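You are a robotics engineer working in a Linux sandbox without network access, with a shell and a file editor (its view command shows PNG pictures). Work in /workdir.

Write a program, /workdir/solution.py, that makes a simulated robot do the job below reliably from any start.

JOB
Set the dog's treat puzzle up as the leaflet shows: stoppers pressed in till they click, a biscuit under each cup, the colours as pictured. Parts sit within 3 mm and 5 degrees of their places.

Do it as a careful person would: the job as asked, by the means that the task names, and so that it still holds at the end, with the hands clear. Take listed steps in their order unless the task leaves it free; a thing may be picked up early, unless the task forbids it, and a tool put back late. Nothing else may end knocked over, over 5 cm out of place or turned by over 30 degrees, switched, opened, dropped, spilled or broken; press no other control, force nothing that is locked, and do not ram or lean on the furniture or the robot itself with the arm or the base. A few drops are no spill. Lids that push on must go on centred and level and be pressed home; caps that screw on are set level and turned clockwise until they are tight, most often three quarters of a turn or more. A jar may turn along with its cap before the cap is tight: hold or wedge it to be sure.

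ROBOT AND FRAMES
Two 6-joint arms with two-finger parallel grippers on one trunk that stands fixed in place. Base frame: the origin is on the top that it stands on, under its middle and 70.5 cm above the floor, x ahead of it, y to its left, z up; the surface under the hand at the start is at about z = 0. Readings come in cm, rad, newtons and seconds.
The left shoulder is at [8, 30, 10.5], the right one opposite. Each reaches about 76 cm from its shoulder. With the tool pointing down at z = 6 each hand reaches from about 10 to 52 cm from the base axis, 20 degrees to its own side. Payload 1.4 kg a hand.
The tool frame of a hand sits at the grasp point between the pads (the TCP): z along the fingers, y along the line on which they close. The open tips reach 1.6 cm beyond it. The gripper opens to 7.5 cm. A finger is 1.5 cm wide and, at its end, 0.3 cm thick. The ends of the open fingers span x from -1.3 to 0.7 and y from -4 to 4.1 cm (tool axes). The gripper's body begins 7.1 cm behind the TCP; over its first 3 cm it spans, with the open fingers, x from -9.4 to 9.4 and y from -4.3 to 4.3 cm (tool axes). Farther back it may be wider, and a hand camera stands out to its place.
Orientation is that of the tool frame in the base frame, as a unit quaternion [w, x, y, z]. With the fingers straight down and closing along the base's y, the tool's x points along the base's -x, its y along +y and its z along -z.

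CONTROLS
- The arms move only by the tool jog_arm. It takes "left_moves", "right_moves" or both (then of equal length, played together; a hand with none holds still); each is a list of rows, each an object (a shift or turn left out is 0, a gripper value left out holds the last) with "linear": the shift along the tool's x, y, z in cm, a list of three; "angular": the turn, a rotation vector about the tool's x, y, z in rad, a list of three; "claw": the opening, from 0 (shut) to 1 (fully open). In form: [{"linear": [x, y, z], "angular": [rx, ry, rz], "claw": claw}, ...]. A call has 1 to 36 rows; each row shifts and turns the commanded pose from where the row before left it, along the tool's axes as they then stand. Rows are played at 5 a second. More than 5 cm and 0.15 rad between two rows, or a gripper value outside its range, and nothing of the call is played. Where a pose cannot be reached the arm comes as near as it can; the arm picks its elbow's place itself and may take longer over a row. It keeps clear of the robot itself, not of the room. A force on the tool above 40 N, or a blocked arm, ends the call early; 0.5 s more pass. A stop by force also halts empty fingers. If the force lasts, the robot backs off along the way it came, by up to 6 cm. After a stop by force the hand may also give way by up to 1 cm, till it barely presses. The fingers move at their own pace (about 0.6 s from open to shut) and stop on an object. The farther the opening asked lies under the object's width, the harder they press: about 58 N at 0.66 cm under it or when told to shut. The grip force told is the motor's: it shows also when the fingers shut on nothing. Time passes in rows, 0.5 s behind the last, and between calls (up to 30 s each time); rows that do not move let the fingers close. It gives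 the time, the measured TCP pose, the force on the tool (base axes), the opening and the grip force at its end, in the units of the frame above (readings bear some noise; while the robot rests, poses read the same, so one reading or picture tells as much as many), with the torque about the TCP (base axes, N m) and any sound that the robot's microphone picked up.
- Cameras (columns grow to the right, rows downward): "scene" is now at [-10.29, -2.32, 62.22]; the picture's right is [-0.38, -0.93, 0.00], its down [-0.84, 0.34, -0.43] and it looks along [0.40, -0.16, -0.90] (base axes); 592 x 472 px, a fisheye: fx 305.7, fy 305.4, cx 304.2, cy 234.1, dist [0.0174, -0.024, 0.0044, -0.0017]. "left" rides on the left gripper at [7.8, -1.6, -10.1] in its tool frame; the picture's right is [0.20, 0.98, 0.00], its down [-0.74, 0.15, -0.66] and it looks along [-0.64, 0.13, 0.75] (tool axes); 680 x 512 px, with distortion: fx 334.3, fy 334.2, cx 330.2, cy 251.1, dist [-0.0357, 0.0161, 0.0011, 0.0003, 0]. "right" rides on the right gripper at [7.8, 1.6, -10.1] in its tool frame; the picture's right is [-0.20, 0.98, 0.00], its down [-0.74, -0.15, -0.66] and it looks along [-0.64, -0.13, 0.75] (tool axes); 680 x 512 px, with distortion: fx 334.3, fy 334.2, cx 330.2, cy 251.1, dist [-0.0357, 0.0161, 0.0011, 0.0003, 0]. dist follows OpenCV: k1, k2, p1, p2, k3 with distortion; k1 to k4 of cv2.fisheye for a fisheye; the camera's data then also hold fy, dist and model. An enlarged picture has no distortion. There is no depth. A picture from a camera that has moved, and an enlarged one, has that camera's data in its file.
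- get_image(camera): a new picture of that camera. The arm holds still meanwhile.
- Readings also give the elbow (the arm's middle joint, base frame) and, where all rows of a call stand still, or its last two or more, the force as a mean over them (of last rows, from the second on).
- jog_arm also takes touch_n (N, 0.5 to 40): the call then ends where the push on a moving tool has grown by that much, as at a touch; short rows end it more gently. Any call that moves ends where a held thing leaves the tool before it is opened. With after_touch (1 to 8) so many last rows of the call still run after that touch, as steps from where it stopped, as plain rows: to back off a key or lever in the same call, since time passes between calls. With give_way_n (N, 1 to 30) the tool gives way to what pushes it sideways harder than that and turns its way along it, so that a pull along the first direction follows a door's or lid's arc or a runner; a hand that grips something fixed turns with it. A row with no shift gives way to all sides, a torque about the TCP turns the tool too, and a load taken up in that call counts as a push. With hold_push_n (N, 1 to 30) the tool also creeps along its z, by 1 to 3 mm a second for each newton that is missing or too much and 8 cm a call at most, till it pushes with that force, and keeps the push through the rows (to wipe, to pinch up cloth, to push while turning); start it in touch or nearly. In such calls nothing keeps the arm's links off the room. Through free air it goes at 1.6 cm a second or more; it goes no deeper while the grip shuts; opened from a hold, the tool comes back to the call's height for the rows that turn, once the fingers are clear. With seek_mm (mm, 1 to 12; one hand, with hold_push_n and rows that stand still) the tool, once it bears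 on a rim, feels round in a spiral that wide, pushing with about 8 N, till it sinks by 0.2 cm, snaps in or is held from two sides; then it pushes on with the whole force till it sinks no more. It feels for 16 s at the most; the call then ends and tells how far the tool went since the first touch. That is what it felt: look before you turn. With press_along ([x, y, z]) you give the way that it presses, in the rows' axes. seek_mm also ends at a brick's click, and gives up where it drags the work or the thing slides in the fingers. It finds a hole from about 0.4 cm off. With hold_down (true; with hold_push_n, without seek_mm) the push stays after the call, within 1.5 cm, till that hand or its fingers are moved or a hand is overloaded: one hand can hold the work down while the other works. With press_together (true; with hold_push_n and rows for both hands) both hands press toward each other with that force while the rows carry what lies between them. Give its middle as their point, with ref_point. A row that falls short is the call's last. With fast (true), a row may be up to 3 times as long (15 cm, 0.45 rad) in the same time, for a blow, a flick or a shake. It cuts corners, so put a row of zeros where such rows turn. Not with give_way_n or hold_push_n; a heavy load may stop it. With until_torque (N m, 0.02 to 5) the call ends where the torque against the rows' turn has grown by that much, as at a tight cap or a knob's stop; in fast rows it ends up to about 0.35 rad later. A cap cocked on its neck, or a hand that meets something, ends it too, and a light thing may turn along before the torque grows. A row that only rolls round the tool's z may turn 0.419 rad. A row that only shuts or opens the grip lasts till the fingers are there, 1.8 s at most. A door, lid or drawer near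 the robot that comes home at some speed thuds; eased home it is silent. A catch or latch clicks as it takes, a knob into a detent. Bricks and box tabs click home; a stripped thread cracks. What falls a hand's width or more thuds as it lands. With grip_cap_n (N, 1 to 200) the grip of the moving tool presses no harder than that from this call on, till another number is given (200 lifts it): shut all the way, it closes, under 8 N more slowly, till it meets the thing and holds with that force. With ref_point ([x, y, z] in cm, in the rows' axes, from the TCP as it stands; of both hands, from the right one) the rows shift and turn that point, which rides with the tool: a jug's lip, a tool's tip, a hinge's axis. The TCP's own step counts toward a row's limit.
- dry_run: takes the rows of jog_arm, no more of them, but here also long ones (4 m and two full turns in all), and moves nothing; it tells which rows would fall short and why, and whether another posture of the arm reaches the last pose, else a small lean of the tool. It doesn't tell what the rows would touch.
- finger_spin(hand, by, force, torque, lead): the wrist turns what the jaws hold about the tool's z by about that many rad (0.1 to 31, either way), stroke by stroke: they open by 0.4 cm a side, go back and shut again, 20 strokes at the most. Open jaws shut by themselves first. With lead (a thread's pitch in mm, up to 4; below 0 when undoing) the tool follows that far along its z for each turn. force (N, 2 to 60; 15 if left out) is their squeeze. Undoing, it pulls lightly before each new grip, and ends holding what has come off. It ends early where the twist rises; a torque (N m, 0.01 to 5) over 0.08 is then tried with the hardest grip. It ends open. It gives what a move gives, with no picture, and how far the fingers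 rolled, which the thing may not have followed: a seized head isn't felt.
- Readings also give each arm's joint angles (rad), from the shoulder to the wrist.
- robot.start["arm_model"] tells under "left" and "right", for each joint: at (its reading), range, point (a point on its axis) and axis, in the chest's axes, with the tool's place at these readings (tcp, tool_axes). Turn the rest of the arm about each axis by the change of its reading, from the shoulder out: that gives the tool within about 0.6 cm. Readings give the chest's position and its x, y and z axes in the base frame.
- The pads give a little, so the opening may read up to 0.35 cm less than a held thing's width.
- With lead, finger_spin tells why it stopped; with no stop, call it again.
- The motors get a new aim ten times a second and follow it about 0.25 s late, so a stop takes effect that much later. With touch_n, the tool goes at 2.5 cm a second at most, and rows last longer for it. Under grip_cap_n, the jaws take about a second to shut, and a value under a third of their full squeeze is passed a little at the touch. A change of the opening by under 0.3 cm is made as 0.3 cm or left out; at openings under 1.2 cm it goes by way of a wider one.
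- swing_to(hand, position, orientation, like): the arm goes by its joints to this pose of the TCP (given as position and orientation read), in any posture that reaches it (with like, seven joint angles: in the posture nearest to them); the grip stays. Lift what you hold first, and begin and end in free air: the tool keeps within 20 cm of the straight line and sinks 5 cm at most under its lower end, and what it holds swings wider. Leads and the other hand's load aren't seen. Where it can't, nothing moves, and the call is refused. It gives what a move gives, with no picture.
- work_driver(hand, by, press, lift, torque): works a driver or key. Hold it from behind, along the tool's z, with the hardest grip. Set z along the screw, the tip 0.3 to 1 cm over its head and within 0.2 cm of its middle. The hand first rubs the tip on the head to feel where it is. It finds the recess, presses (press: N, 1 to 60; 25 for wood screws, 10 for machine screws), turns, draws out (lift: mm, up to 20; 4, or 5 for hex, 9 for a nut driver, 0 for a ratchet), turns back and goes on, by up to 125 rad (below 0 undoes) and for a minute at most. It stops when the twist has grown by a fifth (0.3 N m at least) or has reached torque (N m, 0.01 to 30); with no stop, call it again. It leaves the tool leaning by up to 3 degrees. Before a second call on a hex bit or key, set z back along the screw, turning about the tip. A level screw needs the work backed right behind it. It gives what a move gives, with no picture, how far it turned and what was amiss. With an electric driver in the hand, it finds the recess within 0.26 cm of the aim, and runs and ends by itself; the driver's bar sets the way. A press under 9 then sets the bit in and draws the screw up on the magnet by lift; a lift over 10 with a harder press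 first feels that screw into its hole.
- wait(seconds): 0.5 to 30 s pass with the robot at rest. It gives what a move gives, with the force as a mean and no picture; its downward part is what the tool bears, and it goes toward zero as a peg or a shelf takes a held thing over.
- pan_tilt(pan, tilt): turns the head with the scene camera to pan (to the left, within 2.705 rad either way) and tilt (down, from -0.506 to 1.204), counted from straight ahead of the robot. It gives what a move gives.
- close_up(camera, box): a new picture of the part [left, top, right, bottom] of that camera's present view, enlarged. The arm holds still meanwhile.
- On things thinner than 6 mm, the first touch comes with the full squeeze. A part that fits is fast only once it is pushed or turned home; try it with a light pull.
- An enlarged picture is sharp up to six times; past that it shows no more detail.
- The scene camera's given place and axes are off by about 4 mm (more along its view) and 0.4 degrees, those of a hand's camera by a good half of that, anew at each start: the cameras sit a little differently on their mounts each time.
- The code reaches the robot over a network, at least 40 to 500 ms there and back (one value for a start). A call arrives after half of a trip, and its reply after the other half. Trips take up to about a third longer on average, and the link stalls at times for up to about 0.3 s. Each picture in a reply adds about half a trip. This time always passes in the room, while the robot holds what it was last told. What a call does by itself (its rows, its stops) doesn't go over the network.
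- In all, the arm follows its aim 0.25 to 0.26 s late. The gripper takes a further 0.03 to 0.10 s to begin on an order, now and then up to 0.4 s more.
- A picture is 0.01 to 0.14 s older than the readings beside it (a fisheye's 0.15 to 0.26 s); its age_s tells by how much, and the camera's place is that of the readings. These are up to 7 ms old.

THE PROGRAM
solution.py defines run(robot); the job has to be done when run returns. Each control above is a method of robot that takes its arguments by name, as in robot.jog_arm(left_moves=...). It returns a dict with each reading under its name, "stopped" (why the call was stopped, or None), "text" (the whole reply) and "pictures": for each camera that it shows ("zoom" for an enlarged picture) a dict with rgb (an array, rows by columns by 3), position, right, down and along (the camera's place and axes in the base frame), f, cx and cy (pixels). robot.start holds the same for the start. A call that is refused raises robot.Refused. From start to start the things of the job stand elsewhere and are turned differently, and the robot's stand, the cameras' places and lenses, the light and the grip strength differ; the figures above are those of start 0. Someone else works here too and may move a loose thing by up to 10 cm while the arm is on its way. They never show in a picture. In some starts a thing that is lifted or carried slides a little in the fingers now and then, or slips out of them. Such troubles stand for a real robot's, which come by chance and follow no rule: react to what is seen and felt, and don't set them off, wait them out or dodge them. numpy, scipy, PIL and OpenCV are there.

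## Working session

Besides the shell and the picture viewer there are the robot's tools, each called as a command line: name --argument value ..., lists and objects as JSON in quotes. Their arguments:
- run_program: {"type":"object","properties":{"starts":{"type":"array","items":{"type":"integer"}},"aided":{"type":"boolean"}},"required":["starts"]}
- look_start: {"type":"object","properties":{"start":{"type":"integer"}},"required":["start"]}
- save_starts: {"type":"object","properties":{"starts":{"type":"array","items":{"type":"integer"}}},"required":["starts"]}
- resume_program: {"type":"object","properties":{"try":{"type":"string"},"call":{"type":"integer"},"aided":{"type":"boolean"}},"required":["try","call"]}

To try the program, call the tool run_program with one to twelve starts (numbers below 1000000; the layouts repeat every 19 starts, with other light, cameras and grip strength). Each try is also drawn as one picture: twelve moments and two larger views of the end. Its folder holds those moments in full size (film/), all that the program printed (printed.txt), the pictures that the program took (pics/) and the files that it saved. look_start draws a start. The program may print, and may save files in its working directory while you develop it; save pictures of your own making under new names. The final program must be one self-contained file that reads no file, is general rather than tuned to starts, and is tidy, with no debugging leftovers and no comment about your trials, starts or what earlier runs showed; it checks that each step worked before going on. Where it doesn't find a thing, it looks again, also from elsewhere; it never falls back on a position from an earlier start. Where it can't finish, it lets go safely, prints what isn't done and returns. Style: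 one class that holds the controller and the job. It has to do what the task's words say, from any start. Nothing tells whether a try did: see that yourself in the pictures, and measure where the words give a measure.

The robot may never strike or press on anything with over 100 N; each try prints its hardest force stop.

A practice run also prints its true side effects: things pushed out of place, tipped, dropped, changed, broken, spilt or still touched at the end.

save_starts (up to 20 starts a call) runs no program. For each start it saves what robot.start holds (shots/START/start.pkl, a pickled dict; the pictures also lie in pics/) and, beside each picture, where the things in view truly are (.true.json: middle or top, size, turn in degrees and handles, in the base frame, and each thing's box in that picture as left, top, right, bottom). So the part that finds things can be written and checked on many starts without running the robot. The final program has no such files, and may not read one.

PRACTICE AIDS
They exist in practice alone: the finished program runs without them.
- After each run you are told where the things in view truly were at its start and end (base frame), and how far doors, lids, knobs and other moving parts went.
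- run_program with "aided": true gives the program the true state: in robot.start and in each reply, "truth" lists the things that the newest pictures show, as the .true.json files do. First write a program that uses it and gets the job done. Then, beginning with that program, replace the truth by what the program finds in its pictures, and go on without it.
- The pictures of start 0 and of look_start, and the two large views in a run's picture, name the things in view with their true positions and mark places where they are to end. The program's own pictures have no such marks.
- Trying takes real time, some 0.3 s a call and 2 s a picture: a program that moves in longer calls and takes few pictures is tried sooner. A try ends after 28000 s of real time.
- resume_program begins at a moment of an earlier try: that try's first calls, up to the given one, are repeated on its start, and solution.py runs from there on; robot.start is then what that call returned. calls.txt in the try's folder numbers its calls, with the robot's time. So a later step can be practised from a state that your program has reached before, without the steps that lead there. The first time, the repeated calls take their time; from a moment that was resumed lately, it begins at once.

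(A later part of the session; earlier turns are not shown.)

```bash
cd /workdir; sed -n 380,760p src/d_job.py
```

```text
        """A random cost, so that a step that has gone wrong is not tried in the same way each time."""
        return self.chance.uniform(0, 2 * max(0, self.tries - 1))

    def strain(self, arm, tool, lift, margin):
        """How badly a pose suits an arm; infinite unless it reaches the pose and can lift the tool from it."""
        if abs(wrap(heading(tool) + 180 - bearing(arm, tool[:3, 3]))) > 115:
            return np.inf
        q, raised = solve(arm, tool, margin=margin), shift(z=lift) @ tool
        if not (reaches(arm, tool, q) and reaches(arm, raised, solve(arm, raised, q, margin))):
            return np.inf
        return ((q[4] - np.pi / 2) / 0.6) ** 2 + q[5] ** 2 + max(0, -tool[1, 3] * arm.side - 16)

    def best_turn(self, arm, kind, T, grasp, opening, lift, obstacles, strict=True):
        """The cost and the turn, of those that leave a part at T as it is, that suit the arm best."""
        hand, options = gripper(grasp.width + opening, arm.side), []
        for yaw in range(0, 360, kind.period):
            twist = turn(Z * yaw * DEG)
            tool = T @ twist @ grasp.T
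            cost = self.strain(arm, tool, lift, 0.1 if strict else 0.04)
            if kind is STOPPER and T[2, 3] > 10:
                cost += 6 * (tool[:3, 1] @ self.board.T[:3, 1]) ** 2
            options.append((cost, twist))
        best = np.inf, None
        for cost, twist in sorted(options, key=lambda option: option[0]):
            if cost < best[0]:
                room = clearance([(hand, T @ twist @ grasp.T)], obstacles + ROBOT, 2)
                if room > (0.25 if strict else -0.2):
                    best = min(best, (cost + 3 * (2 - room) ** 2, twist), key=lambda option: option[0])
        return best

    def free_spots(self, item):
        """The level places, with their costs, at which a part could be set down."""
        spots, others = table_places((14, 47), (-53, 41), 0, 3), self.things(item) + ROBOT + BOUNDS
        for _, T in self.trays:
            spots[(np.abs(carry(inverse(T), spots)[:, :2]) < (11, 15)).all(1), 2] = TRAY_FLOOR
        spots = spots[(np.abs(carry(inverse(self.board.T), spots)[:, :2]) > (9.2, 12.5)).any(1)]
        rooms = [clearance([(PROBE, shift(*spot))], others, 6) for spot in spots]
        return [(distance(item.T, shift(*spot)) / 15 - room, spot) for room, spot in zip(rooms, spots) if room > 0.5]

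    def task_for(self, item, seat):
        """What a plan goes by: the things round a part, the free spots, and the grasps that can seat it."""
        kind, finishes = item.kind, []
        for arm, grasp in product(self.arms, kind.grasps):
            cost, _ = self.best_turn(arm, kind, self.board.T @ seat, grasp, 0.8, kind.hover, self.things(item, self.board))
            finishes.append(SimpleNamespace(arm=arm, grasp=grasp, cost=cost + grasp.cost + self.whim()))
        return SimpleNamespace(kind=kind, others=self.things(item), finishes=cheapest(finishes),
                               spots=lru_cache(lambda: self.free_spots(item)))

    def plan_direct(self, task, T):
        """The arm and the grasp, if any, with which a standing part can both be taken and be put in its seat."""
        least, best = np.inf, None
        for finish in task.finishes if tilt(T) < 25 else ():
            if finish.cost < least:
                cost, twist = self.best_turn(finish.arm, task.kind, T, finish.grasp, OPENING, 1, task.others)
                if finish.cost + cost < least:
                    grasp = SimpleNamespace(T=twist @ finish.grasp.T, width=finish.grasp.width, direct=True)
                    least, best = finish.cost + cost, (finish.arm, grasp)
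        return best

    def can_take(self, arm, task, T, grasp):
        tool = T @ grasp.T
        shut, wide = (gripper(grasp.width + opening, arm.side) for opening in (0.4, OPENING))
        back = self.standoff(task.kind, T, tool)
        return (self.strain(arm, tool, 1, 0.08) < 12 and distance(tool_at(arm, solve(arm, back)), back) < 0.3
                and clearance([(shut, tool), (wide, tool)], [(task.kind, T)]) > 0.05
                and clearance([(wide, tool), (wide, back)], task.others + ROBOT) > 0.1 - 0.05 * self.tries)

    def landings(self, arm, task, grasp, release):
        """The places, handiest first, at which an arm can let go of a part in this way."""
        hand, places = gripper(grasp.width + 1, arm.side), []
        for (cost, spot), yaw in product(task.spots(), range(-100, 101, 25)):
            away = np.linalg.norm((spot - arm.points[0])[:2])
            place = level(spot, bearing(arm, spot) + yaw - heading(release.T @ grasp.T) - 180)
            if 15 < away < 45:
                places.append(SimpleNamespace(T=place, cost=cost + abs(away - 28) / 4 + self.chance.uniform(0, 3)))
        for place in cheapest(places)[:250]:
            tool = place.T @ release.T @ grasp.T
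            bodies = [(task.kind, place.T @ release.rest), (hand, tool), (hand, tool @ shift(z=-4))]
            if self.strain(arm, tool, 2, 0.08) < 12 and clearance(bodies, task.others + ROBOT + BOUNDS, 1) > 0.9:
                yield place.T

    def plan_landing(self, arm, task, grasp, detours):
        """The poses, if any, in which to let go of a part and in which it then rests, with so many detours to go."""
        for release in releases(task.kind, grasp, arm.side):
            for place in islice(self.landings(arm, task, grasp, release), 15 if detours or release.stands else 0):
                if self.plan_way(task, place @ release.rest, detours):
                    return place @ release.T, place @ release.rest
        return None

    def plan_way(self, task, T, detours):
        """The arm and the grasp, if any, by which a part gets to its seat if it is set down so often on the way."""
        if not detours:
            return self.plan_direct(task, T)
        options = []
        for arm in self.arms:
            for grasp in holds_on(task.kind, T, arm.side):
                cost = grasp.cost + abs(arm.points[0, 1] - T[1, 3]) / 30 + self.whim() / 2
                options.append(SimpleNamespace(arm=arm, grasp=grasp, cost=cost))
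        ways = ((option.arm, option.grasp) for option in cheapest(options))
        ways = ((arm, grasp) for arm, grasp in ways
                if any(detours > 1 or release.stands for release in releases(task.kind, grasp, arm.side))
                and self.can_take(arm, task, T, grasp))
        return next((way for way in islice(ways, 4) if self.plan_landing(way[0], task, way[1], detours - 1)), None)

    def plan(self, item, seat):
        """The arm and the grasp for a part; it may first have to be brought into the open and stood up."""
        task = self.task_for(item, seat)
        for detours in range(3):
            way = self.plan_way(task, item.T, detours)
            if way:
                return way
        raise RuntimeError(f"neither arm can take the {item.kind.name}")

    # ------------------------------------------------------------ handling

    @staticmethod
    def standoff(kind, T, tool):
        """The pose, drawn back along the fingers, at which their tips are well above the part."""
        top = carry(T, kind.points)[:, 2].max()
        return tool @ shift(z=-(top + 4.5 - tool[2, 3]) / max(-tool[2, 2], 0.75))

    def approach(self, kind, seat):
        """Brings a hand over a loose part, and follows the part if someone has moved it."""
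        for _ in range(5):
            items = [item for item in self.loose if item.kind is kind]
            if not items:
                break
            item = min(items, key=lambda item: (not item.fallen, distance(item.T, self.board.T @ seat)))
            arm, grasp = self.plan(item, seat)
            self.use(arm)
            self.travel(arm, self.standoff(kind, item.T, item.T @ grasp.T), grasp.width + OPENING)
            planned, view = item.T, self.look(arm)
            if not self.track(view, item, 1.2, rounds=3):
                self.forget(item)
                self.doubts.append(item)
                self.collect([view], item.fallen, planned[:2, 3:] + (-13, 13))
                if len(items) > sum(other.kind is kind for other in self.loose):
                    break
            elif distance(planned, item.T) < 2 and angle(planned, item.T) < 12:
                return arm, item, grasp
        raise RuntimeError(f"no {kind.name} is to be seen where one was expected")

    def close_on(self, arm, kind, width):
        """Shuts the fingers on a part.

        Even a capped grip meets a thing with a jolt. So the fingers take only their smallest step onto a
        brittle part, from a millimetre nearer each time, till they feel it.
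        """
        if kind.force:
            self.set_gap(arm, 0, grip_cap_n=kind.force)
            return
        for gap in width + np.array([0.25, 0.15, 0.05, -0.05]):
            rows = [row for step in (0.8, 0, -0.19) for row in ({"claw": (gap + step) / 7.5}, {})]
            self.jog(arm, rows + [{}], grip_cap_n=200)
            if arm.squeeze > FELT:
                return

    def take(self, arm, item, grasp):
        kind = item.kind
        self.move(arm, self.standoff(kind, item.T, item.T @ grasp.T), 0.5)
        self.move(arm, item.T @ grasp.T @ shift(z=-1.8), 0.5, touch_n=12)
        before = item.T
        if not self.track(self.look(arm), item, 0.5) and not item.fallen or distance(before, item.T) > 1:
            raise RuntimeError(f"the {kind.name} has moved")
        self.move(arm, item.T @ grasp.T, 0.15, touch_n=10)
        self.close_on(arm, kind, grasp.width)
        if abs(arm.gap - grasp.width) > 0.6 or arm.squeeze < FELT:
            raise RuntimeError(f"the fingers missed the {kind.name}")
        self.forget(item)
        grip = inverse(tool_at(arm)) @ item.T
        item.taken = item.grip = shift(y=-carry(grip, carry(grasp.T, PAD))[1]) @ grip
        item.width, arm.held = grasp.width, item
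        self.move(arm, shift(z=3) @ tool_at(arm), 1.0, pace=1.0)
        self.measure_held(arm, self.look(arm))

    def let_go(self, arm, opening):
        width, arm.held, self.clicked = arm.held.width, None, False
        self.set_gap(arm, width + opening)

    def landing(self, arm):
        """The poses in which the held part is to be let go and will rest; at worst where it was taken from."""
        item = arm.held
        task, grasp = self.task_for(item, self.undone()[0][1]), SimpleNamespace(T=inverse(item.grip), width=item.width)
        return self.plan_landing(arm, task, grasp, 0) or self.plan_landing(arm, task, grasp, 1) or (item.T, item.T)

    def set_down(self, arm):
        """Sets the held part down at a free spot, standing if the grip allows it."""
        item = arm.held
        goal, rest = self.landing(arm)
        self.travel(arm, shift(z=2 + slack(item)) @ goal @ inverse(item.grip))
        with suppress(RuntimeError):
            self.measure_held(arm, self.look(arm))
        self.bring(arm, goal, 1.2, touch_n=10)
        self.move(arm, shift(z=-0.1) @ goal @ inverse(item.grip), 0.25, pace=0.5, touch_n=6)
        self.let_go(arm, 1.0)
        self.set_gap(arm, item.width + OPENING)
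        self.move(arm, tool_at(arm) @ shift(z=-4), 1.5)
        self.loose.append(SimpleNamespace(kind=item.kind, T=rest, fallen=True))
        self.drop = arm, *goal[:2, 3]

    def measure(self, arm, seat):
        """The poses of the held part and of its seat, from one picture."""
        view = self.look(arm)
        held = self.measure_held(arm, view)
        return held, self.measure_seat(view, arm.held.kind, seat, [(arm.held.kind, held)])

    def bring(self, arm, goal, height, **options):
        """Moves the held part, in one go, to a height straight above a pose."""
        return self.move(arm, shift(z=height) @ goal @ inverse(arm.held.grip), np.inf, **options)

    @staticmethod
    def offset(arm, goal):
        """How far the held part is beside a pose and above it."""
        x, y, z = (tool_at(arm) @ arm.held.grip - goal)[:3, 3]
        return np.hypot(x, y), z

    def align(self, arm, seat):
        """Brings the held part just above its seat and returns the seat's pose.

        Coming down in small steps keeps the joints' friction on one side, so that corrections take effect.
        """
        entry = arm.held.kind.entry
        for _ in range(5):
            held, goal = self.measure(arm, seat)
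            beside, above = self.offset(arm, goal)
            if beside < 0.4 and above < entry + 1.5 and angle(held, goal) < 2:
                break
            self.bring(arm, goal, entry + 1.0)
        for _ in range(8):
            beside, above = self.offset(arm, goal)
            if beside < 0.08 and above < entry + 0.55:
                break
            self.bring(arm, goal, max(above - 0.5, min(above, entry + 0.35), entry + 0.15))
        return goal

    def press(self, arm, goal):
        """Pushes the held part ever harder till it is home or clicks, and takes the push off again.

        The uprights lean over under the least sideways force, so the push has to be truly vertical.
        """
        def is_home(margin):
            return self.clicked if kind is STOPPER else self.offset(arm, goal)[1] < margin

        kind, force, self.clicked = arm.held.kind, 0, False
        path = glide(arm, arm.q, goal @ inverse(arm.held.grip), 0.4)
        rest, step = path[-1], yielding(arm, path[-1], goal[:3, 3])
        reply = self.jog(arm, rows_along(arm, path), **({} if kind is STOPPER else {"touch_n": 6}))
        while force < kind.push and not is_home(0.15) and not reply["stopped"]:
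            reply = self.jog(arm, rows_along(arm, [rest + step * (force + more) for more in range(5)]))
            force += 4
        home = is_home(0.5 if kind is BISCUIT else 0.27)
        if force:
            self.jog(arm, rows_along(arm, [rest + step * less for less in range(force, -1, -2)]))
        return home or is_home(0.15)

    def lower(self, arm, seat):
        """Lowers the held part into its seat and tells whether it has gone home."""
        goal = self.align(arm, seat)
        if self.press(arm, goal):
            return True
        self.move(arm, shift(z=arm.held.kind.entry + 1.2 - self.offset(arm, goal)[1]) @ tool_at(arm), 0.5)
        return False

    def put(self, arm, seat):
        """Carries the held part to its seat, puts it in and checks that it stays there."""
        item, kind, goal = arm.held, arm.held.kind, self.board.T @ seat
        grasp = SimpleNamespace(T=inverse(item.grip), width=item.width)
        _, twist = self.best_turn(arm, kind, goal, grasp, 0.8, kind.hover, self.things(self.board), False)
        if twist is None:
            raise RuntimeError(f"the {kind.name} has turned in the fingers")
        self.travel(arm, shift(z=kind.hover) @ goal @ twist @ grasp.T, descend=False)
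        view = self.look(arm)
        held = self.measure_held(arm, view)
        if in_sight(view, carry(self.board.T, BOARD.points), [(kind, held)]).mean() > 0.15:
            goal = self.measure_seat(view, kind, seat, [(kind, held)], 1.2)
        self.travel(arm, shift(z=kind.hover) @ goal @ twist @ inverse(item.grip))
        if not any(self.lower(arm, seat @ twist @ shift(x=aside)) for aside in (0, 0, 0.2, -0.2, 0)):
            raise RuntimeError(f"the {kind.name} does not go in")
        self.placed.append(SimpleNamespace(kind=kind, seat=seat, hangs=seat))
        self.drop = arm, *goal[:2, 3]
        self.let_go(arm, 0.8)
        self.move(arm, self.standoff(kind, self.board.T @ seat, tool_at(arm)), 1.5)
        if self.misplaced(self.look(arm), self.placed[-1]):
            raise RuntimeError(f"the {kind.name} may not have stayed in its place")

    # ------------------------------------------------------------ the steps

    def prepare(self):
        """Reads the leaflet, finds everything and calibrates the arms."""
        for arm in self.arms:
            self.rise(arm)
        self.find_board()
        cups = self.read_leaflet()
        self.steps = [(UPRIGHT, seat) for seat in MORTISES] + [(BOTTLE, seat) for seat in CRADLES]
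        self.steps += [(STOPPER, seat @ MOUTH) for seat in CRADLES] + [(BISCUIT, seat) for seat in HOLLOWS[::-1]]
        self.steps += list(zip(cups, WELLS))[::-1]
        self.survey(False)
        for _ in range(3):
            before = self.board.T
            try:
                for arm in self.arms:
                    self.calibrate(arm)
            except RuntimeError as setback:
                print(f"Setback: {setback}")
                before = None
            self.find_board()
            if before is not None and distance(before, self.board.T) < 0.3 and angle(before, self.board.T) < 1:
                self.hunt(False)
                self.sure = True
                return
        raise RuntimeError("the arms could not be calibrated")

    def undone(self):
        return [(kind, seat) for kind, seat in self.steps if not any(item.seat is seat for item in self.placed)]

    def clear_hands(self):
        for arm in self.arms:
            if arm.held:
                self.set_down(arm)
            elif not arm.parked:
                self.set_gap(arm, arm.gap + 1)
                self.rise(arm)
        self.use(None)

    def recover(self):
        """Gets the hands clear and finds everything anew."""
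        self.clear_hands()
        self.inspect()
        self.survey(True)
        self.hunt(True)
        self.sure = True

    def advance(self):
        """Does the next step or, where its part cannot be taken straight to its seat, makes a detour with it."""
        kind, seat = self.undone()[0]
        arm, item, grasp = self.approach(kind, seat)
        self.take(arm, item, grasp)
        if grasp.direct:
            self.put(arm, seat)
            self.tries, self.doubts, self.drop = 0, [], None
        else:
            self.set_down(arm)

    def build(self):
        self.prepare()
        for _ in range(len(self.steps) + 3 * PATIENCE):
            try:
                self.tries += 1
                if not self.sure:
                    self.recover()
                elif not self.undone():
                    self.inspect()
                if not self.undone():
                    return
                self.advance()
            except (RuntimeError, self.robot.Refused) as setback:
                print(f"Setback: {setback}")
                self.sure = False
            if self.tries >= PATIENCE:
                break
        raise RuntimeError("too many setbacks")

    def run(self):
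        try:
            self.build()
            print("The puzzle is set up.")
        except (RuntimeError, self.robot.Refused) as reason:
            with suppress(RuntimeError, self.robot.Refused):
                self.clear_hands()
            names = [kind.name for kind, _ in self.undone()] if self.steps else ["all parts"]
            print(f"Given up: {reason}. Not in place: {', '.join(names) or 'nothing that is known'}.")


def run(robot):
    TreatPuzzle(robot).run()
```

```bash
cd /workdir; cat src/z_dev.py; cat scene.py refit.py resume.py; cat tmp/t12.py tmp/mont.py; cat sm.sh lg.sh
```

```text
# ======== development only
import pickle, time, traceback
from PIL import Image
np.set_printoptions(precision=2, suppress=True, linewidth=200)
LOG = open("log.txt", "w")
STATE = SimpleNamespace(calls=0, fits=[], rgb={}, t=0.0, quiet=False, pics=[], draw={}, replies=[], results=[], truth=None)


def log(*a):
    print(f"[{STATE.calls}]", *a, file=LOG, flush=True)


def D6(d):
    return np.r_[d[:3], np.degrees(d[3:])]


class Proxy:
    def __init__(self, robot):
        self._r, self.start, self.Refused = robot, robot.start, robot.Refused

    def __getattr__(self, name):
        def call(**kw):
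            STATE.calls += 1
            r = getattr(self._r, name)(**kw)
            STATE.replies.append((STATE.calls, name, kw, {k: v for k, v in r.items() if k not in ("pictures", "text")}))
            if r.get("pictures") and "truth" in r and STATE.truth:
                log("TRUTH", [(t["name"], t["centre"]) for t in r["truth"] if STATE.truth in t["name"]])
            if r.get("pictures"):
                STATE.pics.append(STATE.calls)
            if name == "jog_arm":
                h = "left" if "left_moves" in kw else "right"
                extra = [l for l in r["text"].split("\n") if not l.startswith(("left_", "right_", "time_s", "chest", "head", "left joints", "right joints"))]
                log("jog", h, len(kw[h + "_moves"]), {k: v for k, v in kw.items() if "moves" not in k and k != "press_along"}, "t", r["time_s"], "P", r[h + "_position"], "F", r[h + "_ft_force"], "gap", r[h + "_finger_gap"], r[h + "_gripper_force"], *[e[:100 if e.startswith("stopped") else 300] for e in extra], *["KEY:" + k[:30] for k in r if not k.startswith(("left", "right", "chest", "head", "time")) and k not in ("text", "stopped", "pictures")])
            return r
        return call


_make_view, _fit = make_view, fit


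def make_view(picture):
    v = _make_view(picture)
    v.n = STATE.calls
    v.pic = {k: x for k, x in picture.items() if k != "rgb"}
    return v


def fit(view, part, guess, spread, reach, others=(), starts=None, pivot=None, tries=1):
    r = _fit(view, part, guess, spread, reach, others, starts, pivot, tries)
    STATE.results = STATE.results[-3:] + [r]
    views, start = [view], starts[0] if starts and len(starts) < 5 else None
    name = getattr(part, "name", "fingers")
    if not STATE.quiet:
        r.share = clarity(view, part, r.T, others)
        if r.share > 0.6 or pivot is not None or tries == 5: log("  fit", name, "clear %.2f score %.2f sight %.2f" % (r.share, r.score, r.sight), "col %.2f" % (colour_match(views[0], part, r.T, others) if part.colours else 0), "at", r.T[:3, 3], "yaw %.1f tilt %.1f" % (heading(r.T), tilt(r.T)), "d", D6(difference(guess if start is None else start, r.T)))
        for v in views:
            s, o, _ = visible_edges(part, r.T, v.T[:3, 3])
            k = in_sight(v, carry(r.T, s[:, :3]), others); s, o = s[k], o[k]
            STATE.draw.setdefault(v.n, []).append((project(v, carry(r.T, s[:, :3])).astype(np.float32), o, r.share))
        STATE.fits.append(dict(views=[(v.n, v.T, [(float(h.solids[2].corners[:, 1].min() * 2), T) for h, T in v.hiders]) for v in views], part=name, nsolids=len(part.solids), starts=starts, tries=tries, guess=guess, spread=spread, reach=reach, start=start, pivot=pivot, T=r.T, share=r.share,
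                               others=[(getattr(k, "name", None), T) for k, T in others]))
    return r


STATES, RESUME, DROPS, STOP_AT = {}, None, {}, 99


class Dev(TreatPuzzle):
    def prepare(self):
        if not RESUME:
            return super().prepare()
        s = RESUME
        for arm, a in zip(self.arms, s["arms"]):
            vars(arm).update(a)
        self.note(self.first)
        self.head_mount = s["head"]
        self.board, self.leaflet = SimpleNamespace(kind=BOARD, T=s["board"]), SimpleNamespace(kind=LEAFLET, T=s["leaflet"])
        self.steps = [(KINDS[n], seat) for n, seat in s["steps"]]
        self.loose = [SimpleNamespace(kind=KINDS[n], T=T, fallen=f) for n, T, f in s["loose"]]
        self.placed = [SimpleNamespace(kind=self.steps[i][0], seat=self.steps[i][1], hangs=h) for i, h in s["placed"]]
        self.trays = [((RIM_WITH_RACK, RIM)[i], T) for i, T in s["trays"]]
        self.sure, self.tries = s["sure"], s["tries"]
        self.drop = s["drop"] and (self.arms[s["drop"][0]], *s["drop"][1:])

    def save(self, tries):
        start = dict(self.robot.start)
        start["pictures"] = {k: {**p, "rgb": np.zeros_like(p["rgb"])} for k, p in start["pictures"].items()}
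        start.pop("truth", None)
        STATE.start = getattr(STATE, "start", start)
        STATES[STATE.calls] = dict(
            calls=STATE.calls, start=STATE.start, head=self.head_mount, board=self.board.T, leaflet=self.leaflet.T,
            arms=[dict(offsets=a.offsets, base=a.base, mount=a.mount, parked=a.parked) for a in self.arms],
            steps=[(k.name, s) for k, s in self.steps], loose=[(i.kind.name, i.T, i.fallen) for i in self.loose],
            trays=[(0 if k is RIM_WITH_RACK else 1, T) for k, T in self.trays], sure=self.sure, tries=tries,
            drop=self.drop and (int(self.drop[0] is self.arms[1]), *self.drop[1:]),
            placed=[(next(n for n, (k, s) in enumerate(self.steps) if k is i.kind and s is i.seat), i.hangs) for i in self.placed])

    def advance(self):
        self.save(0)
        kind, seat = self.undone()[0]
        if len(self.placed) >= STOP_AT:
            raise KeyError("stop here")
        log("STEP", kind.name, seat[:3, 3], "tries", self.tries)
        super().advance()

    def recover(self):
        if not any(a.held for a in self.arms):
            self.save(self.tries - 1)
        log("RECOVER")
        super().recover()
        self.report()

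    def report(self):
        log("KNOWN missing", dict(self.missing()), "trays", [(T[:2, 3], round(heading(T))) for k, T in self.trays])
        for i in self.loose:
            if i.fallen:
                log("KNOWN", i.kind.name, carry(i.T, i.kind.middle), "axis", i.T[:3, 2])

    def survey(self, fallen):
        t = time.time()
        super().survey(fallen)
        log("SURVEY %.0fs" % (time.time() - t), dict(self.missing()), [(k is RIM, T[:2, 3], round(heading(T))) for k, T in self.trays])

    def put(self, arm, seat):
        n = len(self.placed)
        if DROPS.get(n):
            share, z, spin = DROPS[n].pop(0)
            item, kind, goal = arm.held, arm.held.kind, self.board.T @ seat
            grasp = SimpleNamespace(T=inverse(item.grip), width=item.width)
            _, twist = self.best_turn(arm, kind, goal, grasp, 0.8, kind.hover, [], False)
            up, across, down = self.route(arm, solve(arm, shift(z=kind.hover) @ goal @ twist @ grasp.T), gripper(arm.gap, arm.side))
            path = up + across[:1 + int(len(across) * share)]
            path += glide(arm, path[-1], shift(z=z) @ tool_at(arm, path[-1]) @ turn(Y * -spin * DEG), margin=0.1)
            self.jog(arm, rows_along(arm, path))
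            T = tool_at(arm) @ item.grip
            log("DROP", kind.name, carry(T, kind.middle), "low %.1f tilt %.0f" % (lowest(kind, T), tilt(T)))
            self.set_gap(arm, 7.5)
        super().put(arm, seat)

    def misplaced(self, view, item):
        n = len(STATE.fits)
        r = super().misplaced(view, item)
        snug, free = STATE.results[-2:]
        log("CONFIRM", item.kind.name, D6(difference(STATE.fits[-1]["guess"], free.T)), "MISPLACED" if r else "", "snug %.2f sight %.2f gain %.2f" % (snug.share, snug.sight, free.score - snug.score))
        return r

    def offset(self, arm, goal):
        o = super().offset(arm, goal)
        if o != getattr(STATE, "o", None):
            log("  OFFSET %.2f %.2f" % o, D6(difference(goal, tool_at(arm) @ arm.held.grip)))
        STATE.o = o
        return o

    def measure_held(self, arm, view):
        STATE.quiet, taken = True, arm.held.taken
        try:
            T = super().measure_held(arm, view)
        finally:
            STATE.quiet = False
            fit_held(view, arm.held.kind, tool_at(arm), [arm.held.grip], self.things())
        if arm.held.taken is not taken:
            D = inverse(taken) @ arm.held.taken
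            log("SLID", arm.held.kind.name, D[:3, 3], np.degrees(rotvec(D)))
        return T

    def calibrate(self, arm):
        super().calibrate(arm)
        log("calibrated", arm.name, np.degrees(arm.offsets), arm.base, (inverse(arm.read_mount) @ arm.mount)[:3, 3])

    def plan(self, item, seat):
        t = time.time()
        arm, grasp = super().plan(item, seat)
        T = item.T @ grasp.T
        log("PLAN", "" if grasp.direct else "DETOUR", item.kind.name, item.T[:3, 3], arm.name, "yaw %.0f lean %.0f" % (wrap(heading(T) + 180), 180 - tilt(T)), "%.1fs" % (time.time() - t))
        return arm, grasp

    def set_down(self, arm):
        log("SET DOWN", arm.held.kind.name)
        super().set_down(arm)
        log("SET DOWN at", np.array(self.drop[1:]), "rest tilt %.0f" % tilt(self.loose[-1].T))

    def measure(self, arm, seat):
        held, goal = super().measure(arm, seat)
        log("MEASURE", arm.held.kind.name, "off", D6(difference(goal, held)), "grip", D6(difference(arm.held.taken, arm.held.grip)))
        return held, goal


_print = print


def print(*a, **k):
    _print(*a, **k)
    if "file" not in k:
        log("PRINT", *a)


def run(robot):
    t = time.time()
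    try:
        proxy = Proxy(robot)
        if RESUME:
            proxy.start = RESUME["start"]
            STATE.calls = RESUME["calls"]
        job = Dev(proxy)
        job.first = robot.start
        job.run()
    except Exception:
        log(traceback.format_exc())
        print(traceback.format_exc()[-200:])
    finally:
        print("calls", STATE.calls, "real %.0f s, cpu %.0f s" % (time.time() - t, time.process_time()))
        pickle.dump((STATE.fits, STATE.draw, STATE.pics), open("fits.pkl", "wb"))
        pickle.dump(STATE.replies, open("replies.pkl", "wb"))
        pickle.dump(STATES, open("states.pkl", "wb"))
"""The job's state at a picture of a logged run."""
from layouts import *
def job_at(R,n):
    """state known at the last step begun before call n (or at the first step)"""
    S=pickle.load(open(R.dir+'/states.pkl','rb')); c=max([k for k in S if k<n] or [min(S)]); s=S[c]
    num=int(R.dir.split('start')[-1]); j=make(num%19); true=j.loose; D=s['board']@C.inverse(j.board.T)
    j.trays=[(k,C.level((*(D@T)[:2,3],0),C.heading(D@T))) for k,T in j.trays]
    j.true=[NS(kind=i.kind,T=D@i.T) for i in true]
    j.board=NS(kind=C.BOARD,T=s['board']); j.leaflet=NS(kind=C.LEAFLET,T=s['leaflet'])
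    j.steps=[(C.KINDS[k],seat) for k,seat in s['steps']]
    j.loose=[NS(kind=C.KINDS[l[0]],T=l[1],fallen=False) for l in s['loose']]
    idx=[p[0] if isinstance(p,tuple) else p for p in s['placed']]
    j.placed=[NS(kind=j.steps[i][0],seat=j.steps[i][1],hangs=j.steps[i][1]) for i in idx]
    for arm,a in zip(j.arms,s['arms']): vars(arm).update(a)
    j.head_mount=s['head']; j.call=c; j.calls=sorted(S)
    return j
def view_at(R,n):
    f=R.at(n)
    if f: return R.setup(f[0])[0]
    v=R.view(n); S=pickle.load(open(R.dir+'/states.pkl','rb'))
    if 'zoom' in R.files[n]: v.T=v.T@S[min(S)]['head']; return v
"""Offline access to the fits of a run."""
import sys,glob,pickle,json,numpy as np
from PIL import Image
sys.path.insert(0,'/workdir/tmp')
import core as C
np.set_printoptions(precision=2, suppress=True, linewidth=200)
KINDS={k.name:k for k in C.KIT+[C.BOARD,C.LEAFLET]+[C.TRAY]}
def D6(d): return np.r_[d[:3],np.degrees(d[3:])]
class Run:
    def __init__(s,name):
        s.dir=sorted(glob.glob(f'/workdir/runs/{name}') or glob.glob(f'/workdir/runs/{name}*'))[-1]
        s.fits,s.draw,s.pics=pickle.load(open(s.dir+'/fits.pkl','rb'))[:3]
        s.files=dict(zip(s.pics,sorted((f for f in glob.glob(s.dir+'/pics/*.png') if '/000_' not in f),key=lambda f:int(f.split('/')[-1].split('_')[0]))))
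    def view(s,n,T=None):
        f=s.files[n]; p=json.load(open(f[:-4]+'.json')); p['rgb']=np.array(Image.open(f).convert('RGB'))
        v=C.make_view(p); v.side=1 if 'left' in f else -1; v.rgb=p['rgb']
        if T is not None: v.T=T
        return v
    def at(s,n,part=None):
        return [f for f in s.fits if f['views'][0][0]==n and (part is None or f['part']==part)]
    def setup(s,f,widen=0):
        n,T,h=f['views'][0]; v=s.view(n,T)
        v.hiders=[(C.gripper(abs(g)+widen,None),Tt) for g,Tt in h]
        return v,[(KINDS[k],T) for k,T in f['others'] if k in KINDS]
"""resume.py RUN CALL : builds solution.py with the state of that moment"""
import sys,glob,pickle,zlib,base64,os
run=sorted(glob.glob(f'/workdir/runs/{sys.argv[1]}') or glob.glob(f'/workdir/runs/{sys.argv[1]}*'))[-1]
S=pickle.load(open(run+'/states.pkl','rb'))
if len(sys.argv)<3: print({k:len(s['placed']) for k,s in S.items()}); sys.exit()
os.system('/workdir/build.sh')
b=base64.b64encode(zlib.compress(pickle.dumps(S[int(sys.argv[2])]))).decode()
open('/workdir/solution.py','a').write(f'\nimport zlib,base64\nRESUME=pickle.loads(zlib.decompress(base64.b64decode("{b}")))\n')
print(os.path.basename(run))
"""collect on the scatter runs' end views, drawn"""
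import os; os.environ['OMP_NUM_THREADS']='1'; os.environ['OPENBLAS_NUM_THREADS']='1'
import sys,time; sys.path.insert(0,'/workdir')
from scene import *
import cv2; cv2.setNumThreads(1)
NAMES={'upright':'puzzle upright','bottle':'treat bottle','stopper':'bottle stopper','biscuit':'dog biscuit'}
def outline(v,kind,T,others=(),size=190):
    s,o,_=C.visible_edges(kind,T,v.T[:3,3]); p=C.carry(T,s[:,:3]); k=C.in_sight(v,p,others); px=C.project(v,p); c=(px.min(0)+px.max(0))/2; h=max(30,0.7*np.ptp(px,axis=0).max()); z=size/(2*h)
    M=np.array([[z,0,size/2-z*c[0]],[0,z,size/2-z*c[1]]]); im=cv2.warpAffine(v.rgb,M,(size,size),flags=cv2.INTER_AREA)
    for q,oo in list(zip((px@M[:,:2].T+M[:,2])[k],o[k]))[::2]: cv2.circle(im,tuple(np.round(q).astype(int).tolist()),1,(0,255,0) if oo else (0,90,255),-1)
    return im
def scatter(name):
    R=Run(name); rep=pickle.load(open(R.dir+'/replies.pkl','rb')); j=job_at(R,999); views=[n for n in R.pics if n>j.call]; true=[]
    for n,_,_,r in rep:
        for t in r.get('truth',[]) if n in views else []:
            if not any(t['name']==o[0] and np.linalg.norm(np.array(t['centre'])-o[1])<0.5 for o in true): true.append((t['name'],np.array(t['centre'])))
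    D=j.board.T@C.inverse(make(int(name.split('start')[1])).board.T); true=[(k,C.carry(D,c)) for k,c in true]
    j.loose=[i for i in j.loose if any(np.linalg.norm(C.carry(i.T,i.kind.middle)-c)<1.3 and k==NAMES.get(i.kind.name,'hiding cup') for k,c in true)]
    return R,j,views,true
if __name__=='__main__':
  out=[]
  for name in sys.argv[2:]:
    R,j,views,true=scatter(name); V=[view_at(R,n) for n in views]; t=time.time()
    for group in [V[:3]]+[[v] for v in V[3:]]:
        if not j.missing(): break
        k=len(j.loose); j.collect(group,True)
        for i in j.loose[k:]:
            o=j.things(i); v=max(group,key=lambda v:C.clarity(v,i.kind,i.T,o,.3)); m=C.carry(i.T,i.kind.middle)
            d=min([np.linalg.norm(m-c) for kk,c in true if kk==NAMES.get(i.kind.name,'hiding cup')]+[99])
            out.append((outline(v,i.kind,i.T,o),'%s:%d %.2f d%.1f'%(name[9:],views[[x is v for x in V].index(True)],C.clarity(v,i.kind,i.T,o,.3),d)))
    print(name,'missing',dict(j.missing()),'%.0f s'%(time.time()-t),flush=True); pickle.dump(j.loose and [(i.kind.name,i.T,i.fallen) for i in j.loose],open(f'/workdir/tmp/loose_{name}.pkl','wb'))
  pickle.dump(out,open(sys.argv[1],'wb'))
import sys,pickle; sys.path.insert(0,'/workdir')
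from view import montage
L=[x for f in sys.argv[1:] for x in pickle.load(open(f,'rb'))]; montage([a for a,b in L],9,'/workdir/tmp/a.png',190,[b for a,b in L])
#!/bin/bash
# sm.sh RUN : summary of all tries of a run
for d in /workdir/runs/$1*; do
 echo "== $(basename $d) steps $(grep -c STEP $d/log.txt) confirms $(grep -c CONFIRM $d/log.txt)"
 grep -E "PRINT|SLID|heard: [^s]|stopped in|Error" $d/log.txt | sed 's/ *\]/]/g; s/\[ */[/g; s/  */ /g; s/KEY.*//' | cut -c1-${W:-200}
 grep CONFIRM $d/log.txt | sed 's/\[ */[/g' | python3 -c "
import sys,re,numpy as np
for l in sys.stdin:
    v=np.array(l.split('[')[2].split(']')[0].split(),float)
    if np.abs(v[:3]).max()>0.25 or np.abs(v[3:]).max()>2.5: print(l.strip())"
 grep MEASURE $d/log.txt | python3 -c "
import sys,re,numpy as np
for l in sys.stdin:
    v=np.array(l.split('grip [')[1].split(']')[0].split(),float)
    if np.abs(v[:3]).max()>0.45 or np.abs(v[3:]).max()>4: print(l.split(' off')[0],'grip',v)"
done
#!/bin/bash
# lg.sh run from to [pattern] : part of a log
f=$(ls -d /workdir/runs/$1 /workdir/runs/$1* 2>/dev/null | head -1)/log.txt
awk -v a=$2 -v b=$3 'match($0,/^\[[0-9]+\]/){n=substr($0,2,RLENGTH-2)+0; if(n>=a&&n<=b)print}' $f | grep -E "${4:-.}" | sed 's/ *\]/]/g; s/\[ */[/g; s/  */ /g' | cut -c1-${W:-210}
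```

```bash
cd /workdir; cp -r src tmp/src_047; cat layouts.py tmp/p1.py ed.py; for d in runs/047*; do echo == $d; grep -E "DROP|RECOVER|KNOWN|PRINT|DETOUR|SET DOWN at" $d/log.txt | sed 's/ *\]/]/g; s/\[ */[/g; s/  */ /g; s/trays.*//' | cut -c1-130 | grep -v "missing {}" | head -70; done
```

```text
"""True layouts of the 19 starts, and a job object set up with them."""
import sys,glob,json,pickle; sys.path.insert(0,'/workdir')
from refit import *
from types import SimpleNamespace as NS
def truth(n):
    out=[]
    for f in glob.glob(f'/workdir/shots/{n}/pics/*.true.json'):
        for t in json.load(open(f))['things']:
            if not any(t['name']==o['name'] and t['centre']==o['centre'] for o in out): out.append(t)
    return out
def frame(t): return C.level((*t['centre'][:2],0),t['yaw']+90)
def make(n,cls=None):
    S=pickle.load(open(f'/workdir/shots/{n}/start.pkl','rb'))
    job=(cls or C.TreatPuzzle)(NS(start=S)); T=truth(n); by=lambda s:[t for t in T if t['name']==s]
    job.board=NS(kind=C.BOARD,T=frame(by('puzzle board')[0]))
    lf=by('treat puzzle leaflet'); job.leaflet=NS(kind=C.LEAFLET,T=frame(lf[0])@C.shift(-9.5,0,0)) if lf else None
    ut=by('upright tray'); tt=by('treat tray')
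    if ut: U=frame(ut[0])
    else: U=frame(max(by('puzzle upright'),key=lambda t:t['centre'][1]))@C.shift(-5.2,-7.5,0)
    L=[]
    for y in 7.5,0,-7.5: L.append((C.UPRIGHT,U@C.shift(5.2,y,0.5)))
    for y in 6.2,-6.2: L.append((C.BOTTLE,U@C.shift(-4.8,y,7.06)))
    for s,k in ('dog biscuit',[C.BISCUIT]*3),('hiding cup',[C.CUPS[0],C.CUPS[1],C.CUPS[2]]),('bottle stopper',[C.STOPPER]*2):
        for t,kk in zip(by(s),k): L.append((kk,C.level((*t['centre'][:2],0.4))))
    job.loose=[NS(kind=k,T=T,fallen=False) for k,T in L]
    job.trays=[(C.RIM_WITH_RACK,U)]+([(C.RIM,frame(tt[0]))] if tt else [])
    return job
if __name__=='__main__':
    for n in range(19):
        T=truth(n); j=make(n)
        print(n,len(j.loose),j.board.T[:2,3],round(C.heading(j.board.T)),[(t['name'][:7],t['centre'][:2],t['yaw']+90) for t in T if 'tray' in t['name'] or 'leaf' in t['name']])
import sys,time; sys.path.insert(0,'/workdir')
from layouts import *
for n in map(int,sys.argv[1:]):
    j=make(n)
    steps=[(C.UPRIGHT,s) for s in C.MORTISES]+[(C.BOTTLE,s) for s in C.CRADLES]+[(C.STOPPER,s@C.MOUTH) for s in C.CRADLES]+[(C.BISCUIT,s) for s in C.HOLLOWS[::-1]]+list(zip(C.CUPS,C.WELLS))[::-1]
    o=[]
    for kind,seat in steps:
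        items=[i for i in j.loose if i.kind is kind]
        if not items: o.append('-'); j.placed.append(NS(kind=kind,seat=seat)); continue
        it=min(items,key=lambda i:C.distance(i.T,j.board.T@seat))
        try:
            arm,g=j.plan(it,seat)
            T=it.T@g.T
            hand=C.gripper(g.width+.8,arm.side)
            c,tw=j.best_turn(arm,kind,j.board.T@seat,g,0.8,kind.hover,j.things(it,j.board))
            P=j.board.T@seat@tw@g.T
            r1=C.clearance([(C.gripper(g.width+2,arm.side),T)],j.things(it)+C.ROBOT); r2=C.clearance([(hand,P)],j.things(it,j.board)+C.ROBOT)
            q=C.solve(arm,P); m=np.minimum(q-arm.limits[0],arm.limits[1]-q); q1=C.solve(arm,T); m1=np.minimum(q1-arm.limits[0],arm.limits[1]-q1)
            o.append('%s%s l%.0f y%.0f/%.0f r%.1f/%.1f m%.2f/%.2f'%(kind.name[:2],arm.name[0].upper(),180-C.tilt(T),C.wrap(C.heading(T)+180),C.wrap(C.heading(P)+180),r1,r2,m1.min(),m.min()))
        except RuntimeError as e: o.append(kind.name[:2]+' FAIL')
        j.forget(it); j.placed.append(NS(kind=kind,seat=seat))
    print(n,'\n   '.join(' | '.join(x) for x in (o[:5],o[5:10],o[10:])),flush=True)
def sub(f,*pairs):
    f='/workdir/'+f; s=open(f).read()
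    for a,b in pairs:
        assert a in s,(f,a)
        s=s.replace(a,b)
    open(f,'w').write(s)
def cut(f,a,b,new):
    f='/workdir/'+f; s=open(f).read(); i=s.index(a); j=s.index(b,i+1) if b else len(s)
    open(f,'w').write(s[:i]+new+s[j:])
== runs/047_start0
[68] DROP upright [40.42 -30.44 18.29] low 11.0 tilt 12
[69] PRINT Setback: the upright has slipped out of the fingers
[69] RECOVER
[85] KNOWN upright [32.69 -30.44 2.45] axis [-1. 0.03 -0.]
[85] PLAN DETOUR upright [39.79 -30.64 2.46] right yaw -1 lean 25 0.6s
[105] SET DOWN at [14. -53.] rest tilt 0
[163] DROP bottle [32.37 -26.25 28.06] low 23.5 tilt 38
[164] PRINT Setback: the bottle has slipped out of the fingers
[164] RECOVER
[205] KNOWN missing {'bottle': 1} 
[232] PRINT Setback: no bottle is to be seen where one was expected
[232] RECOVER
[246] KNOWN bottle [26.04 -24.64 3.58] axis [-0.94 0.19 0.29]
[246] PLAN DETOUR bottle [23.77 -24.18 4.27] right yaw -11 lean 23 1.1s
[269] SET DOWN at [13.79 -47.04] rest tilt 0
[336] DROP stopper [29.65 2.48 18.87] low 17.5 tilt 15
[337] PRINT Setback: the stopper has slipped out of the fingers
[337] RECOVER
[354] KNOWN stopper [29.81 2.36 3.37] axis [0.02 -0.01 1.]
[354] KNOWN yellow cup [32.36 20.81 4.05] axis [-0.03 -0.01 1.]
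[354] PLAN DETOUR stopper [29.79 2.37 2.39] right yaw 90 lean 5 2.3s
[376] SET DOWN at [14.08 -4.97] rest tilt 0
[461] DROP biscuit [32.07 4.73 28.57] low 27.2 tilt 31
[462] PRINT Setback: the biscuit has slipped out of the fingers
[462] RECOVER
[478] KNOWN yellow cup [32.36 20.81 4.04] axis [-0.02 -0.01 1.]
[478] KNOWN biscuit [30.44 9.54 0.57] axis [0.05 0.16 0.99]
[480] PLAN DETOUR biscuit [30.13 9.59 2.39] left yaw -97 lean 42 3.1s
[483] PRINT Setback: neither arm can take the biscuit
[483] RECOVER
[497] KNOWN yellow cup [32.39 20.83 3.99] axis [-0.02 -0.01 1.]
[497] KNOWN biscuit [30.39 9.91 1.92] axis [0.49 -0.25 -0.84]
[497] PLAN DETOUR biscuit [29.95 10.14 2.68] left yaw -27 lean 17 1.8s
[500] PLAN DETOUR biscuit [29.39 9.82 1.7] left yaw 15 lean 22 1.6s
[511] PRINT Setback: the biscuit has slipped out of the fingers
[511] RECOVER
[528] KNOWN yellow cup [32.22 21.06 4.03] axis [-0.03 -0.01 1.]
[528] KNOWN biscuit [29.9 9.97 1.42] axis [-0.3 0.95 0.01]
[528] PLAN DETOUR biscuit [30.16 9.11 1.41] left yaw -69 lean 21 1.6s
[546] SET DOWN at [14.57 13.11] rest tilt 0
[628] DROP yellow cup [35.19 8.53 26.24] low 22.5 tilt 51
[629] PRINT Setback: the yellow cup has slipped out of the fingers
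[629] RECOVER
[645] KNOWN yellow cup [34.38 7.35 4.18] axis [0.69 0.7 -0.21]
[645] PLAN DETOUR yellow cup [32.42 5.37 4.77] left yaw 45 lean 22 1.1s
[647] PRINT Setback: neither arm can take the yellow cup
[647] RECOVER
[661] KNOWN yellow cup [34.02 7.62 2.35] axis [-0.36 0.66 -0.65]
[661] PRINT Setback: neither arm can take the yellow cup
[661] RECOVER
[671] KNOWN yellow cup [33.85 7.49 2.54] axis [-0.36 0.62 -0.7]
[671] PRINT Setback: neither arm can take the yellow cup
[671] RECOVER
[681] KNOWN yellow cup [33.5 7.46 3.02] axis [-0.41 0.62 -0.67]
[681] PLAN DETOUR yellow cup [34.66 5.7 4.94] right yaw 129 lean 26 2.1s
[684] PRINT Setback: neither arm can take the yellow cup
[684] RECOVER
[698] KNOWN yellow cup [33.63 7.1 2.97] axis [-0.25 0.4 -0.88]
[698] PRINT Setback: neither arm can take the yellow cup
[698] RECOVER
[708] KNOWN yellow cup [33.61 7.14 2.96] axis [-0.27 0.43 -0.86]
[708] PRINT Setback: neither arm can take the yellow cup
[708] RECOVER
[718] KNOWN yellow cup [33.72 7.18 2.87] axis [-0.23 0.46 -0.86]
[718] PRINT Setback: neither arm can take the yellow cup
[718] RECOVER
[728] KNOWN yellow cup [33.71 7.16 2.96] axis [-0.19 0.46 -0.87]
[728] PRINT Setback: neither arm can take the yellow cup
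[728] PRINT Given up: too many setbacks. Not in place: yellow cup, red cup.
[728] PRINT calls 728 real 3357 s, cpu 1102 s
== runs/047_start15
[69] DROP upright [39.23 -33.08 18.22] low 11.0 tilt 11
[70] PRINT Setback: the upright has slipped out of the fingers
[70] RECOVER
[86] KNOWN upright [32.5 -31.04 2.18] axis [-1. -0.04 -0.]
[86] PRINT Setback: neither arm can take the upright
[86] RECOVER
[99] KNOWN upright [32.49 -31.03 2.2] axis [-1. -0.04 -0.]
[99] PRINT Setback: neither arm can take the upright
[99] RECOVER
[109] KNOWN upright [32.49 -31.04 2.21] axis [-1. -0.04 -0.]
[109] PRINT Setback: neither arm can take the upright
[109] RECOVER
[119] KNOWN upright [32.49 -31.03 2.2] axis [-1. -0.04 -0.]
[119] PRINT Setback: neither arm can take the upright
[119] RECOVER
[129] KNOWN upright [32.51 -31.04 2.18] axis [-1. -0.04 -0.]
[129] PRINT Setback: neither arm can take the upright
[129] RECOVER
[139] KNOWN upright [32.51 -31.03 2.18] axis [-1. -0.04 -0.]
[139] PRINT Setback: neither arm can take the upright
[139] RECOVER
[149] KNOWN upright [32.5 -31.04 2.18] axis [-1. -0.04 -0.]
[149] PRINT Setback: neither arm can take the upright
[149] RECOVER
[159] KNOWN upright [32.48 -31.03 2.21] axis [-1. -0.04 -0.]
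[159] PRINT Setback: neither arm can take the upright
[159] PRINT Given up: too many setbacks. Not in place: upright, upright, bottle, bottle, stopper, stopper, biscuit, biscuit, biscu
[159] PRINT calls 159 real 733 s, cpu 229 s
== runs/047_start4
[68] DROP upright [39.66 -27.88 18.62] low 11.4 tilt 12
[69] PRINT Setback: the upright has slipped out of the fingers
[69] RECOVER
[85] KNOWN upright [42.87 -50.21 2.05] axis [0.64 -0.77 0.03]
[85] PLAN DETOUR upright [38.34 -44.75 1.83] right yaw -50 lean 12 2.0s
[87] PRINT Setback: no upright is to be seen where one was expected
[87] RECOVER
[103] KNOWN upright [35.75 -22.68 2.06] axis [-0.94 0.34 0.09]
[103] PLAN DETOUR upright [42.39 -25.12 1.45] right yaw -29 lean 33 0.8s
[120] SET DOWN at [14. -11.] rest tilt 0
[176] DROP bottle [31.68 -19.74 29.45] low 25.0 tilt 41
[177] PRINT Setback: the bottle has slipped out of the fingers
[177] RECOVER
[193] KNOWN bottle [28.75 -23.22 2.48] axis [-1. 0.04 0.04]
[193] PLAN DETOUR bottle [26.35 -23.11 2.57] right yaw -3 lean 33 1.0s
[212] SET DOWN at [14.26 -46.43] rest tilt 0
[303] DROP stopper [37.22 9.97 18.29] low 16.9 tilt 19
[304] PRINT Setback: the stopper has slipped out of the fingers
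[304] RECOVER
[321] KNOWN stopper [42.7 0.61 0.83] axis [-0.01 -0. -1.]
[321] PRINT Setback: neither arm can take the stopper
[321] RECOVER
[337] KNOWN stopper [42.7 0.59 0.8] axis [-0.01 -0.01 -1.]
[337] PRINT Setback: neither arm can take the stopper
[337] RECOVER
[354] KNOWN stopper [42.69 0.58 0.84] axis [-0.01 -0.02 -1.]
[354] PRINT Setback: neither arm can take the stopper
[354] RECOVER
[370] KNOWN stopper [42.87 0.5 0.64] axis [0.01 -0.02 -1.]
[370] PRINT Setback: neither arm can take the stopper
[370] RECOVER
[386] KNOWN stopper [42.63 0.65 0.93] axis [-0. -0.02 -1.]
[386] PRINT Setback: neither arm can take the stopper
[386] RECOVER
[403] KNOWN stopper [42.62 0.6 0.9] axis [-0.01 -0.01 -1.]
[403] PRINT Setback: neither arm can take the stopper
[403] RECOVER
[420] KNOWN stopper [42.64 0.64 0.9] axis [-0.01 -0.01 -1.]
[420] PRINT Setback: neither arm can take the stopper
[420] RECOVER
[437] KNOWN stopper [42.61 0.63 0.93] axis [-0.01 0. -1.]
[437] PRINT Setback: neither arm can take the stopper
[441] PRINT Given up: too many setbacks. Not in place: stopper, biscuit, biscuit, biscuit, blue cup, yellow cup, red cup.
[441] PRINT calls 441 real 2061 s, cpu 629 s
== runs/047_start7
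[68] DROP upright [40.71 -34.4 17.81] low 10.6 tilt 11
[69] PRINT Setback: the upright has slipped out of the fingers
[69] RECOVER
[86] KNOWN upright [33.11 -33.68 2.38] axis [-0.99 0.15 -0.]
[86] PLAN DETOUR upright [40.13 -34.74 2.39] right yaw -9 lean 5 1.7s
[88] PLAN DETOUR upright [25.9 -32.05 2.18] right yaw -10 lean 25 0.9s
[90] PLAN DETOUR upright [39.69 -34.13 2.6] right yaw -8 lean 4 1.5s
[92] PLAN DETOUR upright [26. -32.01 2.76] right yaw -9 lean 27 0.8s
[94] PLAN DETOUR upright [23.63 -31.46 5.02] right yaw -9 lean 13 1.3s
[99] PRINT Setback: the upright has moved
[99] RECOVER
[113] KNOWN upright [29.45 -31.75 6.53] axis [0.99 -0.15 0.01]
[113] PLAN DETOUR upright [22.42 -30.7 6.49] right yaw -8 lean 4 0.8s
[122] PRINT Setback: the fingers missed the upright
[122] RECOVER
[136] KNOWN upright [29.2 -32.16 5.57] axis [0.99 -0.14 0.03]
[136] PLAN DETOUR upright [22.18 -31.18 5.35] right yaw -11 lean 24 0.5s
[139] PLAN DETOUR upright [21.5 -30.53 7.25] right yaw -10 lean 14 0.8s
[146] PRINT Setback: the fingers missed the upright
[146] RECOVER
[160] KNOWN upright [28.45 -31.16 8.27] axis [0.98 -0.18 -0.09]
[160] PLAN DETOUR upright [21.5 -29.87 8.93] right yaw -9 lean 10 0.8s
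[163] PLAN DETOUR upright [17.55 -29.32 8.99] right yaw -7 lean 19 0.8s
[165] PRINT Setback: neither arm can take the upright
[165] RECOVER
[182] KNOWN upright [33.14 -33.7 2.34] axis [-0.99 0.15 -0.]
[182] PLAN DETOUR upright [40.16 -34.76 2.35] right yaw -9 lean 5 1.1s
[199] SET DOWN at [10.68 -56.28] rest tilt 90
[199] PLAN DETOUR upright [10.68 -56.28 2.01] right yaw -119 lean 35 0.5s
[216] SET DOWN at [14. -50.] rest tilt 0
[276] DROP bottle [34.44 -28.26 27.66] low 23.2 tilt 42
[277] PRINT Setback: the bottle has slipped out of the fingers
[277] RECOVER
[293] KNOWN bottle [28.1 -33.57 3.15] axis [-0.75 0.65 0.12]
[293] PLAN DETOUR bottle [26.3 -31.99 3.43] right yaw -41 lean 33 0.8s
[313] SET DOWN at [14.18 -46.62] rest tilt 0
[398] DROP stopper [32.43 -0.75 20.86] low 19.3 tilt 23
[399] PRINT Setback: the stopper has slipped out of the fingers
[399] RECOVER
[415] KNOWN stopper [35.16 4.29 1.91] axis [-0.05 0.56 -0.83]
[415] PLAN DETOUR stopper [35.21 3.75 2.72] left yaw -85 lean 41 2.9s
[435] SET DOWN at [31.54 40.76] rest tilt 0
[512] DROP biscuit [33.01 2.32 22.87] low 21.6 tilt 22
[513] PRINT Setback: the biscuit has slipped out of the fingers
[513] RECOVER
[529] KNOWN biscuit [37.24 3.58 0.75] axis [-0.97 -0.18 0.18]
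[529] PRINT Setback: neither arm can take the biscuit
[529] RECOVER
[543] KNOWN biscuit [37.45 3.61 0.48] axis [-0.97 -0.14 0.19]
[543] PRINT Setback: neither arm can take the biscuit
[543] RECOVER
[553] KNOWN biscuit [37.57 3.63 0.35] axis [-0.96 -0.15 0.24]
[553] PRINT Setback: neither arm can take the biscuit
[553] RECOVER
[563] KNOWN biscuit [37.66 3.65 0.21] axis [-0.97 -0.14 0.21]
[563] PRINT Setback: neither arm can take the biscuit
[563] RECOVER
[573] KNOWN biscuit [37.66 3.64 0.22] axis [-0.96 -0.14 0.25]
[573] PRINT Setback: neither arm can take the biscuit
[573] RECOVER
[583] KNOWN biscuit [37.74 3.65 0.09] axis [-0.96 -0.11 0.24]
[583] PLAN DETOUR biscuit [38.6 3.76 -0.12] left yaw 9 lean 15 2.7s
[586] PLAN DETOUR biscuit [37.28 3.72 0.16] left yaw 15 lean 12 1.6s
[588] PRINT Setback: neither arm can take the biscuit
[588] RECOVER
[602] KNOWN biscuit [37.58 3.64 0.32] axis [-0.01 -0.03 -1.]
[602] PRINT Setback: neither arm can take the biscuit
[602] RECOVER
[612] KNOWN biscuit [37.78 3.66 0.07] axis [0. -0.02 -1.]
[612] PRINT Setback: neither arm can take the biscuit
```

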